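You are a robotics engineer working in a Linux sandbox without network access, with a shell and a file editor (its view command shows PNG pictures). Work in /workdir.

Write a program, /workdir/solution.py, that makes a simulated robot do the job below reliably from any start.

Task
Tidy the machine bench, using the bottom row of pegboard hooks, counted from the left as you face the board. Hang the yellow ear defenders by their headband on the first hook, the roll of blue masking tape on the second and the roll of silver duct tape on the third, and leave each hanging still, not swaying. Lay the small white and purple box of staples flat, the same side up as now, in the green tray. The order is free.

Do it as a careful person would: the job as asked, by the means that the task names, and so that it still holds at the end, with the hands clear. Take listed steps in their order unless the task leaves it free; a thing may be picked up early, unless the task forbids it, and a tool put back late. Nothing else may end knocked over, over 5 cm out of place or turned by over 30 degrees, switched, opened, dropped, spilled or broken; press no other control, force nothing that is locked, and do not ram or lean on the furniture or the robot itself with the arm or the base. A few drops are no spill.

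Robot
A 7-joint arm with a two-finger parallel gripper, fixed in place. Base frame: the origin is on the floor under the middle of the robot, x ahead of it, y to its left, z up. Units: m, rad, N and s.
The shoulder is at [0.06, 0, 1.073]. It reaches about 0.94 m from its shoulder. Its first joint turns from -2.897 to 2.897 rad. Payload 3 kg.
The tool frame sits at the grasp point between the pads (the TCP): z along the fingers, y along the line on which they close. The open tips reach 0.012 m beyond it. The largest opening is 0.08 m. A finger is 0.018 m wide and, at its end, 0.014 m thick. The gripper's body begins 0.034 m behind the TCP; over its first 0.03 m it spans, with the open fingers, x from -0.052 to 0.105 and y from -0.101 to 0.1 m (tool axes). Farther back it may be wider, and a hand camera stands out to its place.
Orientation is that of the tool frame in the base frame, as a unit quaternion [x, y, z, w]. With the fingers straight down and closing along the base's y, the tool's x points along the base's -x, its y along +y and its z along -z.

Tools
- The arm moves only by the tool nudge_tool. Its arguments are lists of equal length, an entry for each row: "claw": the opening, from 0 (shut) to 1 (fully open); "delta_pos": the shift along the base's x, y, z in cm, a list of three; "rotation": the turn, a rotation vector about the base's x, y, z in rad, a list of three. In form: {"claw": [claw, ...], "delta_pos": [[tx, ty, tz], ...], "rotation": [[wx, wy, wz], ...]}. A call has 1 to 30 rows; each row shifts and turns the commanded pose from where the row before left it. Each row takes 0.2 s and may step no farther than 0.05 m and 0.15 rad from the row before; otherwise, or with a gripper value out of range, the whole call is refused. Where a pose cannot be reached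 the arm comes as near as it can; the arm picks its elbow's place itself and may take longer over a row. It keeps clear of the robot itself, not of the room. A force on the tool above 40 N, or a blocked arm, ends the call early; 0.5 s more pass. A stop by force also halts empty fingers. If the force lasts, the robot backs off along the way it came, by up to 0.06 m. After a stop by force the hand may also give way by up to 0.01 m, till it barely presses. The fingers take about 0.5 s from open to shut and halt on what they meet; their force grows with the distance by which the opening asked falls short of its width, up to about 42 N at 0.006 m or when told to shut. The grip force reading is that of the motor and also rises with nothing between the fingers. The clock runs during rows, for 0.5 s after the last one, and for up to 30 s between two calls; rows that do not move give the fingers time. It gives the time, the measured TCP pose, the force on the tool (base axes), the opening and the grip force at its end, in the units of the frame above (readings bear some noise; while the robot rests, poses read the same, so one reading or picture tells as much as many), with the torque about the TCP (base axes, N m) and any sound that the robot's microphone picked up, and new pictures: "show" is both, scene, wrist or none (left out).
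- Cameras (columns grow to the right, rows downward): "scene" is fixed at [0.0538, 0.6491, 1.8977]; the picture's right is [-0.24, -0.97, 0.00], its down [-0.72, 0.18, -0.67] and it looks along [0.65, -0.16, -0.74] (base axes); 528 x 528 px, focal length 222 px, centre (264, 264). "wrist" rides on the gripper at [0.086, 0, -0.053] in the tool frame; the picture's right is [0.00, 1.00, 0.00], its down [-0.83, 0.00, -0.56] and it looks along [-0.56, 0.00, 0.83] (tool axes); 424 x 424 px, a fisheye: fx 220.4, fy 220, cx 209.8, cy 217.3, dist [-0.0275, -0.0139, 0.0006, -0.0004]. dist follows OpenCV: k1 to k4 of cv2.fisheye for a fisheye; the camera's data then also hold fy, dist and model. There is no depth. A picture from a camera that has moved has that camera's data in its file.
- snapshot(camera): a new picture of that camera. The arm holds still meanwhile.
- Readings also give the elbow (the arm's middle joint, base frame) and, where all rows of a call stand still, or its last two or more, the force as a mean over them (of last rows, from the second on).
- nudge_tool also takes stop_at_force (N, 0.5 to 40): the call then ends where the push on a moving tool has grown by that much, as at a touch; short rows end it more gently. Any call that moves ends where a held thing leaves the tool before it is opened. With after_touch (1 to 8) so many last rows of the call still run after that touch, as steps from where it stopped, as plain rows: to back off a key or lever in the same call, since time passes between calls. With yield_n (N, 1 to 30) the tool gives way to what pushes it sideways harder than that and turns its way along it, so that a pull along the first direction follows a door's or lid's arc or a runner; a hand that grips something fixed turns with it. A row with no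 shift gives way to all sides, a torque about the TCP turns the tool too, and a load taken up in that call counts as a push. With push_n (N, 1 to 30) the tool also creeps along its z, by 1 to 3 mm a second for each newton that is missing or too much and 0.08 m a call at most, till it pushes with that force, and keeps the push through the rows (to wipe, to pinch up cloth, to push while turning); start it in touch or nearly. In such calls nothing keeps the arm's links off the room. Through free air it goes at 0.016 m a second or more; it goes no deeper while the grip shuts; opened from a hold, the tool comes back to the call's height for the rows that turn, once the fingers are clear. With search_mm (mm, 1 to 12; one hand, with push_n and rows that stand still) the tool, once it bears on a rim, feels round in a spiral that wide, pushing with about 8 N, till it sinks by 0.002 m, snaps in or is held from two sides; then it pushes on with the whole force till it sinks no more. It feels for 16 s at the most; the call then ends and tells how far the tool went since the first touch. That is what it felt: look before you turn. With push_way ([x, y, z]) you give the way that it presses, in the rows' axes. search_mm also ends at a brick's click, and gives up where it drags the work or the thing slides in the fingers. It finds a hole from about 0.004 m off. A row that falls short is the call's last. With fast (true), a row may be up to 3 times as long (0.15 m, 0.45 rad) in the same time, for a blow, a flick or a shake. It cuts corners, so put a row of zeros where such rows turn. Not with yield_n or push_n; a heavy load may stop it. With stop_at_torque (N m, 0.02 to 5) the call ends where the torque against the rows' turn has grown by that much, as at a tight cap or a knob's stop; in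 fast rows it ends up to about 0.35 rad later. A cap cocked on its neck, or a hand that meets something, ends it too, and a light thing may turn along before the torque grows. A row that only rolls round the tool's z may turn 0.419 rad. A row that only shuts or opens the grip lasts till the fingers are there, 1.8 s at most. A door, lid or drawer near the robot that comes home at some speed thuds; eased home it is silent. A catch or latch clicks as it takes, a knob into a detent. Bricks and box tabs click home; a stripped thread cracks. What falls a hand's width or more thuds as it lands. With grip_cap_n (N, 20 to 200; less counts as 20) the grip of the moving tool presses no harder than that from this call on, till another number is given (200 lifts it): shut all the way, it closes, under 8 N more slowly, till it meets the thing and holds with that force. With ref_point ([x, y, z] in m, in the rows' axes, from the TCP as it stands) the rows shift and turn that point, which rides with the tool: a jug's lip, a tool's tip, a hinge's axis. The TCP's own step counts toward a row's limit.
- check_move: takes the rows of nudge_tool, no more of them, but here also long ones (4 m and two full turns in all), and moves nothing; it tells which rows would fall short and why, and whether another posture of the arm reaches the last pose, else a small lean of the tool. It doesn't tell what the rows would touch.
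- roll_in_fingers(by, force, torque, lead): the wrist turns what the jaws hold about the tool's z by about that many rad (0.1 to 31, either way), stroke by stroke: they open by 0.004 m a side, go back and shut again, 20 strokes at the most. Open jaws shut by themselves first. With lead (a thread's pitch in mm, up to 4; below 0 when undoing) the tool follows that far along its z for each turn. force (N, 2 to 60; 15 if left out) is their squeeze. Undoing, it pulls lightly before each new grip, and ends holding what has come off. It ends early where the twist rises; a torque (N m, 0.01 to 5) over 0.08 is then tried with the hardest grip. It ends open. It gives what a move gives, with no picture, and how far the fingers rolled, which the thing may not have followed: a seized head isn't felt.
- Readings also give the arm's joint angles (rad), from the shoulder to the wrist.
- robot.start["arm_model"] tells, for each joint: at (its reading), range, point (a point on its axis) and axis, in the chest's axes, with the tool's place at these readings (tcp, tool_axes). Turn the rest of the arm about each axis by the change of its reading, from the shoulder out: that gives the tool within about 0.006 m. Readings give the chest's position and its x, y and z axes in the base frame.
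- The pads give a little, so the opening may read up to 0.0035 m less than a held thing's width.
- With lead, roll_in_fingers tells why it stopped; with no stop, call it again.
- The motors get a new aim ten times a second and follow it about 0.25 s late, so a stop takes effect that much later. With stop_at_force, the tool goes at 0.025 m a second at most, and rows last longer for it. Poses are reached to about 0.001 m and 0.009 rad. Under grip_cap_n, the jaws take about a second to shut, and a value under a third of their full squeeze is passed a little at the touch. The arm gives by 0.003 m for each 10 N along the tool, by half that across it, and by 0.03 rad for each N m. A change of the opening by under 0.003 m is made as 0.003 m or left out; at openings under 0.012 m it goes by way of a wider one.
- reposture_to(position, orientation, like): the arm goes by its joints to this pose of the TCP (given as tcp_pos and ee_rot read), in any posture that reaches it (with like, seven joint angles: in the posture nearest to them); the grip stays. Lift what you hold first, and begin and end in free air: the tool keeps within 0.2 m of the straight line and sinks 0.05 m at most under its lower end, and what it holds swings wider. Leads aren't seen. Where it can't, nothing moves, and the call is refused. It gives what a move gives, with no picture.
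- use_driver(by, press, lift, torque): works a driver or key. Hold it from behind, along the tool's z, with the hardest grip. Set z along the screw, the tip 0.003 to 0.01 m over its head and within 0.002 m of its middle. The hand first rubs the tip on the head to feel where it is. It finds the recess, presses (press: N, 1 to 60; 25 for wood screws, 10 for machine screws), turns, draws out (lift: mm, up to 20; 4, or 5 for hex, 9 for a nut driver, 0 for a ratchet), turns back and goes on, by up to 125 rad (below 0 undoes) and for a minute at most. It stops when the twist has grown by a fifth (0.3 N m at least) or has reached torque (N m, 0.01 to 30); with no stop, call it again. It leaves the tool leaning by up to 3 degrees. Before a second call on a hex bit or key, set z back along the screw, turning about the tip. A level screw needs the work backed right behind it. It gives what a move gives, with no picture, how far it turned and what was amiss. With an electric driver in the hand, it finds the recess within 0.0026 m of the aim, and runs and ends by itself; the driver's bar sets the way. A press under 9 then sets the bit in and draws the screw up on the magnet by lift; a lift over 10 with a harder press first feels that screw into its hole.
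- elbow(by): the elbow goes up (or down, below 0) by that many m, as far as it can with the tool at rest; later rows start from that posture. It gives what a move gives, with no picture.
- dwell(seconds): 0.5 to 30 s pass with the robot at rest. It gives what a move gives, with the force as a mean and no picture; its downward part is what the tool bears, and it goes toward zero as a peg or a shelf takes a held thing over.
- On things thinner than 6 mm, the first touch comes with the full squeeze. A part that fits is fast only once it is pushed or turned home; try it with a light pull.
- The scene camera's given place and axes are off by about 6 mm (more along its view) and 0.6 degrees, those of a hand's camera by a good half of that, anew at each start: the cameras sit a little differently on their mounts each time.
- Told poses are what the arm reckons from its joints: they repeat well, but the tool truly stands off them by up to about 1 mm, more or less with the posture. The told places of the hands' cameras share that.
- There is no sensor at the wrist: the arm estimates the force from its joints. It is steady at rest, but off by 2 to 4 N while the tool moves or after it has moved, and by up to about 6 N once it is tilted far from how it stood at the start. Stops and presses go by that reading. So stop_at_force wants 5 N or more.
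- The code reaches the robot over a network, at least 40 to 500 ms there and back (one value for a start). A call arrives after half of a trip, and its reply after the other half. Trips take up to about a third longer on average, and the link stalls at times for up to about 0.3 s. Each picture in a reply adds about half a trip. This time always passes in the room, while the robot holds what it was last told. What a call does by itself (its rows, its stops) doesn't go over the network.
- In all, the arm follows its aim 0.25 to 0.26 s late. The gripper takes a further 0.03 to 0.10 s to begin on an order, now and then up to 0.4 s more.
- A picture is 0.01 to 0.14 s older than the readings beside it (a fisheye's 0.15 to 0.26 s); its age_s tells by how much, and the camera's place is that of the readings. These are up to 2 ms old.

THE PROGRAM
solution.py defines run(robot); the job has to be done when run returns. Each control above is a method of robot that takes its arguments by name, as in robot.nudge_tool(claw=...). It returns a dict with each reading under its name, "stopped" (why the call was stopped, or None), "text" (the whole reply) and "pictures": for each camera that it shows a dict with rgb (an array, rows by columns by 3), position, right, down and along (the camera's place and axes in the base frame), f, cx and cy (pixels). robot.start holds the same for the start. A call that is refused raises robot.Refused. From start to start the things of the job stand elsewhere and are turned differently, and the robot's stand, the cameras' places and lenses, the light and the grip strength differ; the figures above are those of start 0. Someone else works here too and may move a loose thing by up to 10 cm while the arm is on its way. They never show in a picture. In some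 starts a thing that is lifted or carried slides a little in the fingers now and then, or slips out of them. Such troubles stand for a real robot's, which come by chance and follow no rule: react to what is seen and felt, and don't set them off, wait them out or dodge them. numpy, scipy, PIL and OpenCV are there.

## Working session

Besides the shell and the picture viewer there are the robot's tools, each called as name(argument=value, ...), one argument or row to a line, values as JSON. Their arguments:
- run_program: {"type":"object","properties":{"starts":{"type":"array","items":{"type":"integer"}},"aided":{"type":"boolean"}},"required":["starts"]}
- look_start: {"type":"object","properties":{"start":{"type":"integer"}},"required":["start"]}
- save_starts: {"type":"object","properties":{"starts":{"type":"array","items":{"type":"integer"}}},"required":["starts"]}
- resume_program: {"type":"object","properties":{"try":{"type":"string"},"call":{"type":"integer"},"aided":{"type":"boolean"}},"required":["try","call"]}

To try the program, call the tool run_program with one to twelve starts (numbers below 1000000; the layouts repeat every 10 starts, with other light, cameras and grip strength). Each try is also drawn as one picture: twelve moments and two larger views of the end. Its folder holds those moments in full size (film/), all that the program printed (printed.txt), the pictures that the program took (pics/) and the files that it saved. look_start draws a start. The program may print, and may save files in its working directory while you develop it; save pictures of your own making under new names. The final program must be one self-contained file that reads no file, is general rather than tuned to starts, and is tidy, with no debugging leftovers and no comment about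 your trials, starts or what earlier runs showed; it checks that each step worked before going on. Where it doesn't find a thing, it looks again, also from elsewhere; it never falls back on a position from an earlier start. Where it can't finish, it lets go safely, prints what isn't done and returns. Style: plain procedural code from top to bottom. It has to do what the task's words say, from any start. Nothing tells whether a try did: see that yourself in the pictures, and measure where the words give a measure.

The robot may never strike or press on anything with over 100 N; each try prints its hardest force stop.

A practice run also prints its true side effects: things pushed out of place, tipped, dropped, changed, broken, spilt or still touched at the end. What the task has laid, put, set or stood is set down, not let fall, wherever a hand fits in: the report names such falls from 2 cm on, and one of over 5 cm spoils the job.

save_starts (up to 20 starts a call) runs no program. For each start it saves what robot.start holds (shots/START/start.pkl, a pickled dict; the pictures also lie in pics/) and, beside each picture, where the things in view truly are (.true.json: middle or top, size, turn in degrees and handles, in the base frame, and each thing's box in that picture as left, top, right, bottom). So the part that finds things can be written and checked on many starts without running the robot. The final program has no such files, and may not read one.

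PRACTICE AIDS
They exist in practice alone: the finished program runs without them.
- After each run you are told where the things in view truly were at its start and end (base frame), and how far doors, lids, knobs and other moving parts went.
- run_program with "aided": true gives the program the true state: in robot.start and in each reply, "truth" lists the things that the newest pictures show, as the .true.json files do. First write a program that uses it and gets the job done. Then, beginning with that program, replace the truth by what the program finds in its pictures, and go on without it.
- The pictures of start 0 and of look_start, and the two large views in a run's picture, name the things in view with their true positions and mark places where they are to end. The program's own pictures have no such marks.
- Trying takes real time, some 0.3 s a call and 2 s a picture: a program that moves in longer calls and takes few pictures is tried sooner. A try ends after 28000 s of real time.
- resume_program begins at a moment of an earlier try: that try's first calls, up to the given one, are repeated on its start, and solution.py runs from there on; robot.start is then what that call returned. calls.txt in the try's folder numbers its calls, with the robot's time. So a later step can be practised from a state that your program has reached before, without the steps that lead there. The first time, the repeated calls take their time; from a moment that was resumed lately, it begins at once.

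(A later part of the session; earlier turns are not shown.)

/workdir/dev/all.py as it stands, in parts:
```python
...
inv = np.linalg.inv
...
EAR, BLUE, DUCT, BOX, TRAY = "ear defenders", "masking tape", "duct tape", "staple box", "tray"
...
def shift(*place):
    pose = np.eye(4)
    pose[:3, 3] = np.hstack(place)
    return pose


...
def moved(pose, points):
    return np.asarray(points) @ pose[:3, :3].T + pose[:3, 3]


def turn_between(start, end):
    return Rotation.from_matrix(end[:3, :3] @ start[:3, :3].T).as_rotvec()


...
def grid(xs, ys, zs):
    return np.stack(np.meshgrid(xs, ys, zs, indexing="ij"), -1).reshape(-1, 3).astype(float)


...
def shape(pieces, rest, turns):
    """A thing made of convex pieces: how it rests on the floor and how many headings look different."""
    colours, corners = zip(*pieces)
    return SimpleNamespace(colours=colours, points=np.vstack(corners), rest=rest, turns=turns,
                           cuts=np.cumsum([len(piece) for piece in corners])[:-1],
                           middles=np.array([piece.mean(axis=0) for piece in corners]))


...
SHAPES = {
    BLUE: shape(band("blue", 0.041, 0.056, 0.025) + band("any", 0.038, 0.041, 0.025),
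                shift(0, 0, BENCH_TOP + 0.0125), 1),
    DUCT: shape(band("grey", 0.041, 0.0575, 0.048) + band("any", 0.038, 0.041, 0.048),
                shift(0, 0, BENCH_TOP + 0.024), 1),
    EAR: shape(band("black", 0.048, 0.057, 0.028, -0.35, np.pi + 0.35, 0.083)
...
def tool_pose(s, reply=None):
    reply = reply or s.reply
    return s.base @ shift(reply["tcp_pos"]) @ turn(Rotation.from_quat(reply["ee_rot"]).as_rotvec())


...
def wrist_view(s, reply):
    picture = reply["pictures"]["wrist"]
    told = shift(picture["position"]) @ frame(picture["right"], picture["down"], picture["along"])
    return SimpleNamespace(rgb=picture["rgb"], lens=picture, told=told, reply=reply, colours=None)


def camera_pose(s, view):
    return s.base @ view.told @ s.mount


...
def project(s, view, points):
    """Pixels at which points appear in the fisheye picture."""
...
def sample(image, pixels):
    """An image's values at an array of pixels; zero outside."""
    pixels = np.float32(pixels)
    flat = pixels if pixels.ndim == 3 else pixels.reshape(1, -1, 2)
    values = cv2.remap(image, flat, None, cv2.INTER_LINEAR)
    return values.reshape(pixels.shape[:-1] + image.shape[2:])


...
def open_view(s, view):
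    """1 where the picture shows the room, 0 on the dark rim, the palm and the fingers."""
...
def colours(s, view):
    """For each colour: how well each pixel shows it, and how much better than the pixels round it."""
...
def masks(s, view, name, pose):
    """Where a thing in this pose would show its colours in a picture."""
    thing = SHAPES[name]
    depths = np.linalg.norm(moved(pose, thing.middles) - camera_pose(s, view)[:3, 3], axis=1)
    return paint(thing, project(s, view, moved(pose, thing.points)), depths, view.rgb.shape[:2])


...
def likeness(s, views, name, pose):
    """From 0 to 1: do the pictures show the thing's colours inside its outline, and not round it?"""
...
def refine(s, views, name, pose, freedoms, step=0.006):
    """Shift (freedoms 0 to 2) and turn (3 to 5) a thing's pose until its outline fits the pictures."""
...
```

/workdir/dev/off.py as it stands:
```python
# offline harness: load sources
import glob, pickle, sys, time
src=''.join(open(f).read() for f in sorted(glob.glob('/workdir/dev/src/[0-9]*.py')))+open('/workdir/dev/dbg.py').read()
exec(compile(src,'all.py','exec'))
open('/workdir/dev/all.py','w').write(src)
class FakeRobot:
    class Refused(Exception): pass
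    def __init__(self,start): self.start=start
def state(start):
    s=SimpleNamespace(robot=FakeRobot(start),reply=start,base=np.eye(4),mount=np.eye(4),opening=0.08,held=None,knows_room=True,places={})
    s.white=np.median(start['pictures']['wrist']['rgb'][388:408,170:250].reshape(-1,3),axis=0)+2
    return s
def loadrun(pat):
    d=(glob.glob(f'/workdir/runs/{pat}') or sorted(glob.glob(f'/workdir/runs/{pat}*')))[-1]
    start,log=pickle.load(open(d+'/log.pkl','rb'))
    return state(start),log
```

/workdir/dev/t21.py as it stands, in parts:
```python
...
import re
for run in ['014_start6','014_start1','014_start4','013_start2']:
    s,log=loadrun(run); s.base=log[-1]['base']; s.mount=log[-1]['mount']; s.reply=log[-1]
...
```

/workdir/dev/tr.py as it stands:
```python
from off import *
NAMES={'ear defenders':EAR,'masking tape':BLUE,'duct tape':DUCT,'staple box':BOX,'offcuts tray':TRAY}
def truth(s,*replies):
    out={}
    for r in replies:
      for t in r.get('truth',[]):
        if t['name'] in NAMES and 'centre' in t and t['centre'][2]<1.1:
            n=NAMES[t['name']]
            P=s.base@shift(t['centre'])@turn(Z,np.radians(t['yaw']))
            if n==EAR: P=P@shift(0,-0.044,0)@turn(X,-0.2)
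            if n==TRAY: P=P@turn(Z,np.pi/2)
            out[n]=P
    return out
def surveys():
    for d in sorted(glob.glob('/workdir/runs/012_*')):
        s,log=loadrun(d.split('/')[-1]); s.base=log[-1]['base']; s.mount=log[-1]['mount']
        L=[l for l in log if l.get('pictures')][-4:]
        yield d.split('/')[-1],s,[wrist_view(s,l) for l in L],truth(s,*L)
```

View /workdir/dev/z.png

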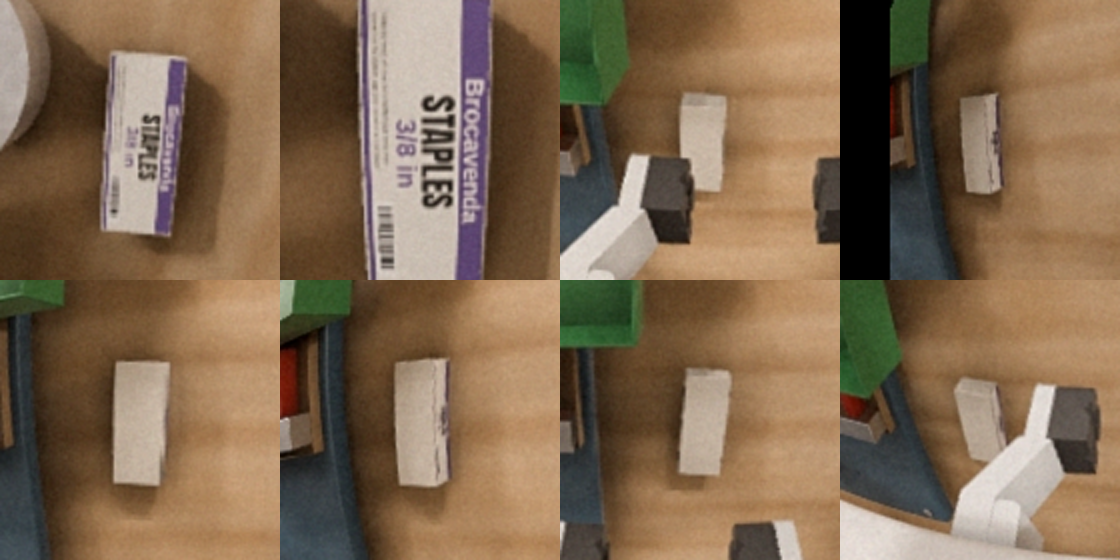

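```bash
cd /workdir/dev; cat >> tr.py <<'E'
def pics(pat='01[34]_*'):
    for d in sorted(glob.glob('/workdir/runs/'+pat)):
        if not glob.glob(d+'/log.pkl'): continue
        s,log=loadrun(d.split('/')[-1]); s.base=log[-1]['base']; s.mount=log[-1]['mount']
        for i,l in enumerate(log):
            if l.get('pictures') and np.allclose(l['base'],s.base):
                s.reply=l; yield d.split('/')[-1],i,s,l,wrist_view(s,l)
def share(s,v,name,P):
    colours(s,v); px=project(s,v,moved(P,SHAPES[name].points)); return sample(v.seen,px).mean()
E
cat > t23.py <<'E'
from tr import *
rows=[]
for run,i,s,l,v in pics():
    T=truth(s,l)
    if TRAY not in T or tool_pose(s)[2,2]>-0.7: continue
    P=T[TRAY]; sh=share(s,v,TRAY,P)
    if sh<0.25: continue
    out=[]
    for mode in (0,1):
        if mode: v.colours['green']=(v.colours['green'][0],np.float32(v.colours['green'][0]-0.45*v.seen))
        Q=refine(s,[v],TRAY,shift(0.004,-0.004,0)@P,(0,1,5))
        out+=[*(1000*(Q-P)[:2,3]),turn_between(P,Q)[2]*100,likeness(s,[v],TRAY,Q)*100]
    rows.append([sh*100,l['held'] is not None,likeness(s,[v],TRAY,P)*100,*out])
R=np.array(rows)
for lo,hi in ((25,40),(40,60),(60,80),(80,101)):
  for held in (0,1):
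    r=R[(R[:,0]>=lo)&(R[:,0]<hi)&(R[:,1]==held)]
    if len(r): print(lo,held,len(r),'like@true',np.percentile(r[:,2],[0,50]).round(),'mean',r[:,3:].mean(0).round(1),'max',np.abs(r[:,3:]).max(0).round(1))
E
python t23.py
```

```text
25 0 10 like@true [86. 89.] mean [-0.9 -5.5  0.5 89.7 -2.8 -5.1 -0.9 90.3] max [10.3  8.5  3.8 94.4 12.5  8.5  6.3 94.8]
25 1 3 like@true [33. 33.] mean [ -1.5  -1.7   0.   35.7  89.8 -77.   52.5  48.6] max [  1.6   1.8   0.   40.3 128.5 104.5  85.   49.9]
40 0 15 like@true [80. 93.] mean [ 1.1 -3.5  0.2 93.9  0.5 -3.4 -0.2 93.9] max [ 7.2  4.8  3.1 96.1  7.3  5.1  2.5 96.1]
40 1 1 like@true [43. 43.] mean [-0.9 -1.   0.  42.3  0.2 -2.5  1.2 41. ] max [ 0.9  1.   0.  42.3  0.2  2.5  1.2 41. ]
60 0 14 like@true [86. 90.] mean [-0.6 -2.8  0.8 91.2 -2.4 -2.6 -0.1 91.2] max [ 4.6  5.9  2.5 97.2  7.2  5.9  2.5 97.3]
60 1 3 like@true [58. 87.] mean [ -0.1 -13.6  -0.2  79.8   1.  -12.8   0.6  79.8] max [ 1.  34.4  1.2 95.5  2.1 30.6  1.2 94.2]
80 0 29 like@true [87. 96.] mean [ 1.2 -2.4  0.2 95.3  1.1 -2.4  0.2 95.3] max [ 2.9  4.   1.2 98.2  1.8  4.   0.6 98.2]
80 1 24 like@true [40. 69.] mean [ 0.2  0.2  0.1 67.6 -3.5  5.4 -4.9 68.1] max [  2.    1.6   1.3  90.8  86.  128.  120.   90.8]
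```

```bash
cd /workdir/dev; cat > t24.py <<'E'
from tr import *
rows={n:[] for n in (EAR,BLUE,DUCT,BOX)}; tiles=[]
for run,i,s,l,v in pics():
    if l['held'] or tool_pose(s)[2,2]>-0.7 or tool_pose(s)[2,3]>1.11: continue
    T=truth(s,l)
    for n,P in T.items():
        if n==TRAY or np.linalg.norm((P-tool_pose(s))[:2,3])>0.07 or P[2,3]>0.93: continue
        Q=refine(s,[v],n,shift(0.004,-0.004,0)@P,(0,1,5) if SHAPES[n].turns>1 else (0,1))
        F=refine(s,[v],n,Q,range(6) if SHAPES[n].turns>1 else range(5),step=0.004)
        low=tool_pose(s)[2,3]<1.0
        rows[n].append([low,share(s,v,n,P)*100,likeness(s,[v],n,P)*100,likeness(s,[v],n,Q)*100,likeness(s,[v],n,F)*100,*(1000*(Q-P)[:2,3]),turn_between(P,Q)[2]*100*(SHAPES[n].turns>1),*(1000*(F-P)[:3,3]),100*np.linalg.norm(turn_between(P,F)[:2])])
        if n==EAR and len(tiles)<8 and run[-1] in '0346':
            im=v.rgb.copy()
            for c,m in masks(s,v,n,Q).items(): im[(m-cv2.erode(m,np.ones((3,3))))>0]=(255,0,0) if c=='black' else (0,255,255)
            tiles.append(im[:330,20:404])
print('   share likeT likeQ likeF | dx dy dyaw | free dx dy dz tilt')
for n,R in rows.items():
  R=np.array(R)
  for low in (0,1):
    r=R[R[:,0]==low][:,1:]
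    print(n,'low' if low else 'high',len(r)); print('   min',r.min(0).round(0)); print('   med',np.median(r,0).round(0)); print('   max',r.max(0).round(0))
cv2.imwrite('z.png',np.vstack([np.hstack(tiles[:4]),np.hstack(tiles[4:8])])[...,::-1])
E
python t24.py
```

```text
   share likeT likeQ likeF | dx dy dyaw | free dx dy dz tilt
ear defenders high 19
   min [92. 63. 65. 66. -1. -2. -2. -1. -5.  1.  1.]
   med [100.  74.  75.  76.  -1.  -1.  -1.  -1.  -1.   2.   3.]
   max [100.  82.  83.  84.   2.   0.   2.   2.   1.   5.   7.]
ear defenders low 15
   min [85. 58. 65. 65. -2. -1. -1. -2. -1. -1.  1.]
   med [93. 71. 75. 76.  0. -0.  0.  0. -0.  1.  2.]
   max [95. 83. 84. 85.  2.  2.  3.  2.  2.  3.  7.]
masking tape high 14
   min [100.  84.  87.  88.  -1.  -1.   0.  -1.  -0.  -2.   3.]
   med [100.  88.  90.  93.  -0.   1.   0.  -0.   1.  -0.   6.]
   max [100.  93.  94.  95.   1.   2.   0.   1.   2.   0.  11.]
masking tape low 12
   min [91. 80. 82. 82. -1. -0.  0. -1. -0. -1.  2.]
   med [93. 88. 90. 92. -0.  1.  0. -0.  1.  1.  3.]
   max [95. 93. 94. 95.  0.  2.  0.  0.  2.  1.  5.]
duct tape high 38
   min [89. 80. 81. 81. -1. -1.  0. -1. -1. -0.  0.]
   med [100.  87.  88.  88.  -0.   0.   0.  -0.   0.   0.   2.]
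   max [100.  92.  92.  92.   0.   1.   0.   1.   1.   2.   7.]
duct tape low 23
   min [79. 73. 74. 74. -1. -2.  0. -1. -1. -0.  0.]
   med [93. 80. 83. 84. -1.  0.  0. -0.  0.  1.  1.]
   max [95. 88. 90. 90.  1.  1.  0.  1.  1.  2.  4.]
staple box high 14
   min [100.  84.  84.  84.  -1.  -1.  -2.  -1.  -1.   0.   0.]
   med [100.  94.  96.  96.   0.  -0.   0.   0.  -0.   1.   2.]
   max [100.  96.  97.  97.   1.   1.   1.   1.   1.   9.  13.]
staple box low 15
   min [100.  84.  87.  88.  -1.  -2.  -1.  -1.  -2.  -1.   0.]
   med [100.  90.  95.  96.   0.  -0.   0.   0.  -1.   1.   3.]
   max [100.  95.  97.  97.   1.   1.   1.   1.   1.   3.   5.]
```

View /workdir/dev/z.png

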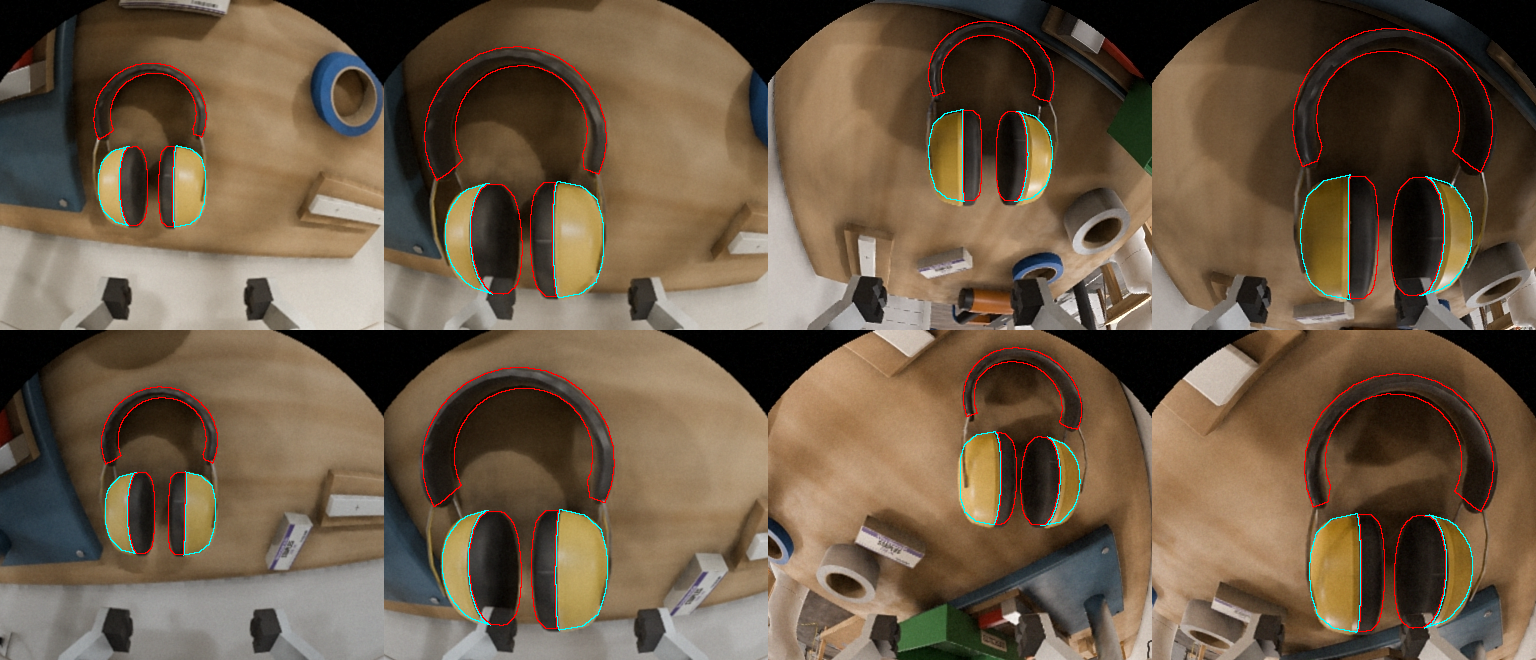

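```bash
cd /workdir/dev; cat > slips.py <<'E'
from tr import *
for d in sorted(glob.glob('/workdir/runs/'+sys.argv[1])):
    if not glob.glob(d+'/log.pkl'): continue
    s,log=loadrun(d.split('/')[-1]); s.base=log[-1]['base']
    for i,l in enumerate(log):
        if l['held'] and l['width']<0.01 and (i==0 or log[i-1]['width']>0.01):
            P=tool_pose(s,l)@l['in_hand']; landed=None
            for m in log[i+1:]:
                for t in m.get('truth',[]) if m.get('pictures') else []:
                    if NAMES.get(t['name'])==l['held'] and t.get('centre',[0,0,2])[2]<1.2: landed=t
                if landed: break
            c=moved(P,(0,0.044,0) if l['held']==EAR else (0,0,0))
            print(d.split('/')[-1],i+1,l['held'],'at',c.round(3),'tilt',round(np.degrees(np.arccos(abs(P[2,2])))),'->',landed and (moved(s.base,landed['centre']).round(3),landed['tilt']))
E
python slips.py '014*'
cat > t25.py <<'E'
from tr import *
tiles=[]
for run,i,s,l,v in pics():
    T=truth(s,l)
    if BOX in T and not l['held'] and T[BOX][2,3]<0.9 and run in('014_start3','014_start5','014_start0','014_start1') and share(s,v,BOX,T[BOX])>0.95:
        c=moved(inv(T[BOX]),camera_pose(s,v)[:3,3]); 
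        if abs(c[1])>0.55*np.linalg.norm(c) and np.linalg.norm(c)<0.42:
            p=project(s,v,T[BOX][:3,3]).astype(int); im=cv2.copyMakeBorder(v.rgb,50,50,50,50,0)[p[1]:p[1]+100,p[0]:p[0]+100]
            im=cv2.resize(im,(200,200),interpolation=cv2.INTER_CUBIC); cv2.putText(im,run[-1]+(' +' if c[1]>0 else ' -'),(3,18),0,0.7,(255,0,0),2); tiles.append(im)
tiles=tiles[::max(1,len(tiles)//12)][:12]; tiles+=[0*tiles[0]]*(12-len(tiles))
cv2.imwrite('z.png',np.vstack([np.hstack(tiles[:6]),np.hstack(tiles[6:12])])[...,::-1])
E
python t25.py
```

```text
014_start17 41 ear defenders at [-0.265 -0.516  1.175] tilt 26 -> (array([-0.442, -0.492,  0.921]), 0)
014_start17 153 ear defenders at [-0.449 -0.495  0.968] tilt 11 -> (array([-0.44 , -0.499,  0.922]), 1)
014_start17 237 duct tape at [-0.595 -0.517  1.054] tilt 0 -> (array([-0.479, -0.55 ,  0.904]), 0)
014_start18 31 ear defenders at [-0.238 -0.585  1.127] tilt 13 -> (array([-0.295, -0.609,  0.921]), 0)
014_start18 73 masking tape at [-0.458 -0.325  1.012] tilt 0 -> (array([-0.455, -0.327,  0.892]), 0)
014_start18 131 staple box at [-0.247 -0.178  0.98 ] tilt 0 -> (array([-0.251, -0.164,  0.892]), 0)
014_start18 149 staple box at [-0.257 -0.141  0.955] tilt 0 -> (array([-0.256, -0.144,  0.892]), 0)
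014_start6 73 staple box at [-0.381 -0.655  1.18 ] tilt 13 -> (array([-0.288, -0.611,  0.892]), 180)
```

View /workdir/dev/z.png

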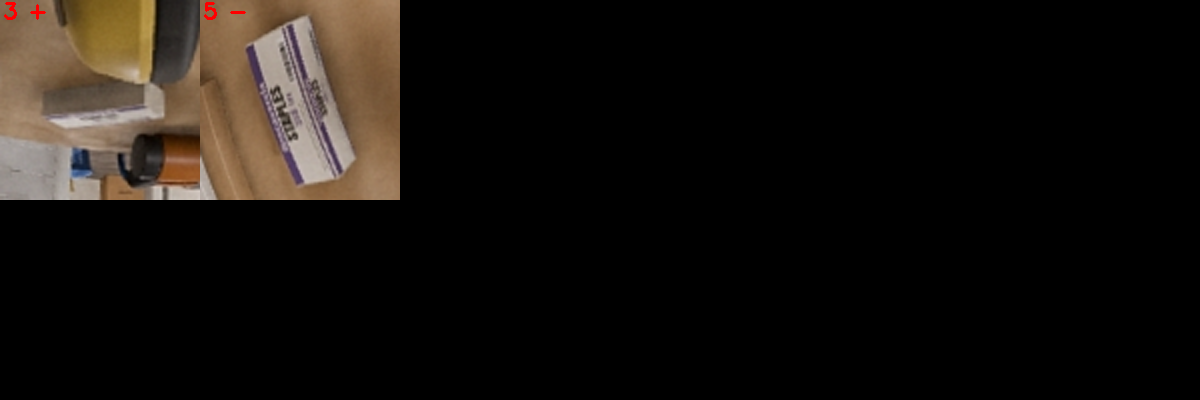

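```bash
cd /workdir/dev; cat > t26.py <<'E'
from tr import *
s,log=loadrun('014_start6'); s.base=log[-1]['base']; s.mount=log[-1]['mount']
xs=np.arange(0.05,-0.8,-0.0015); ys=np.arange(0.1,-1.2,-0.0015)
G=grid(xs,ys,[0.88]).reshape(len(xs),len(ys),3); best=np.full(G.shape[:2],9.); out=np.zeros(G.shape,np.uint8)
for i in (102,104,106,108,110,112,114,116,118):
    v=wrist_view(s,log[i]); px=project(s,v,G); ok=sample(open_view(s,v),px)>0.99
    d=np.linalg.norm(G-camera_pose(s,v)[:3,3],axis=2); m=ok&(d<best); best[m]=d[m]; out[m]=sample(v.rgb,px)[m]
for x in np.arange(0,-0.8,-0.1): r=int((0.05-x)/0.0015); out[r,::3]=255; cv2.putText(out,f'{x:.1f}',(0,r),0,0.4,(255,255,0))
for y in np.arange(0,-1.2,-0.1): c=int((0.1-y)/0.0015); out[::3,c]=255; cv2.putText(out,f'{y:.1f}',(c,10),0,0.4,(255,255,0))
cv2.imwrite('z.png',out[...,::-1])
E
python t26.py
```

```text
(no output)
```

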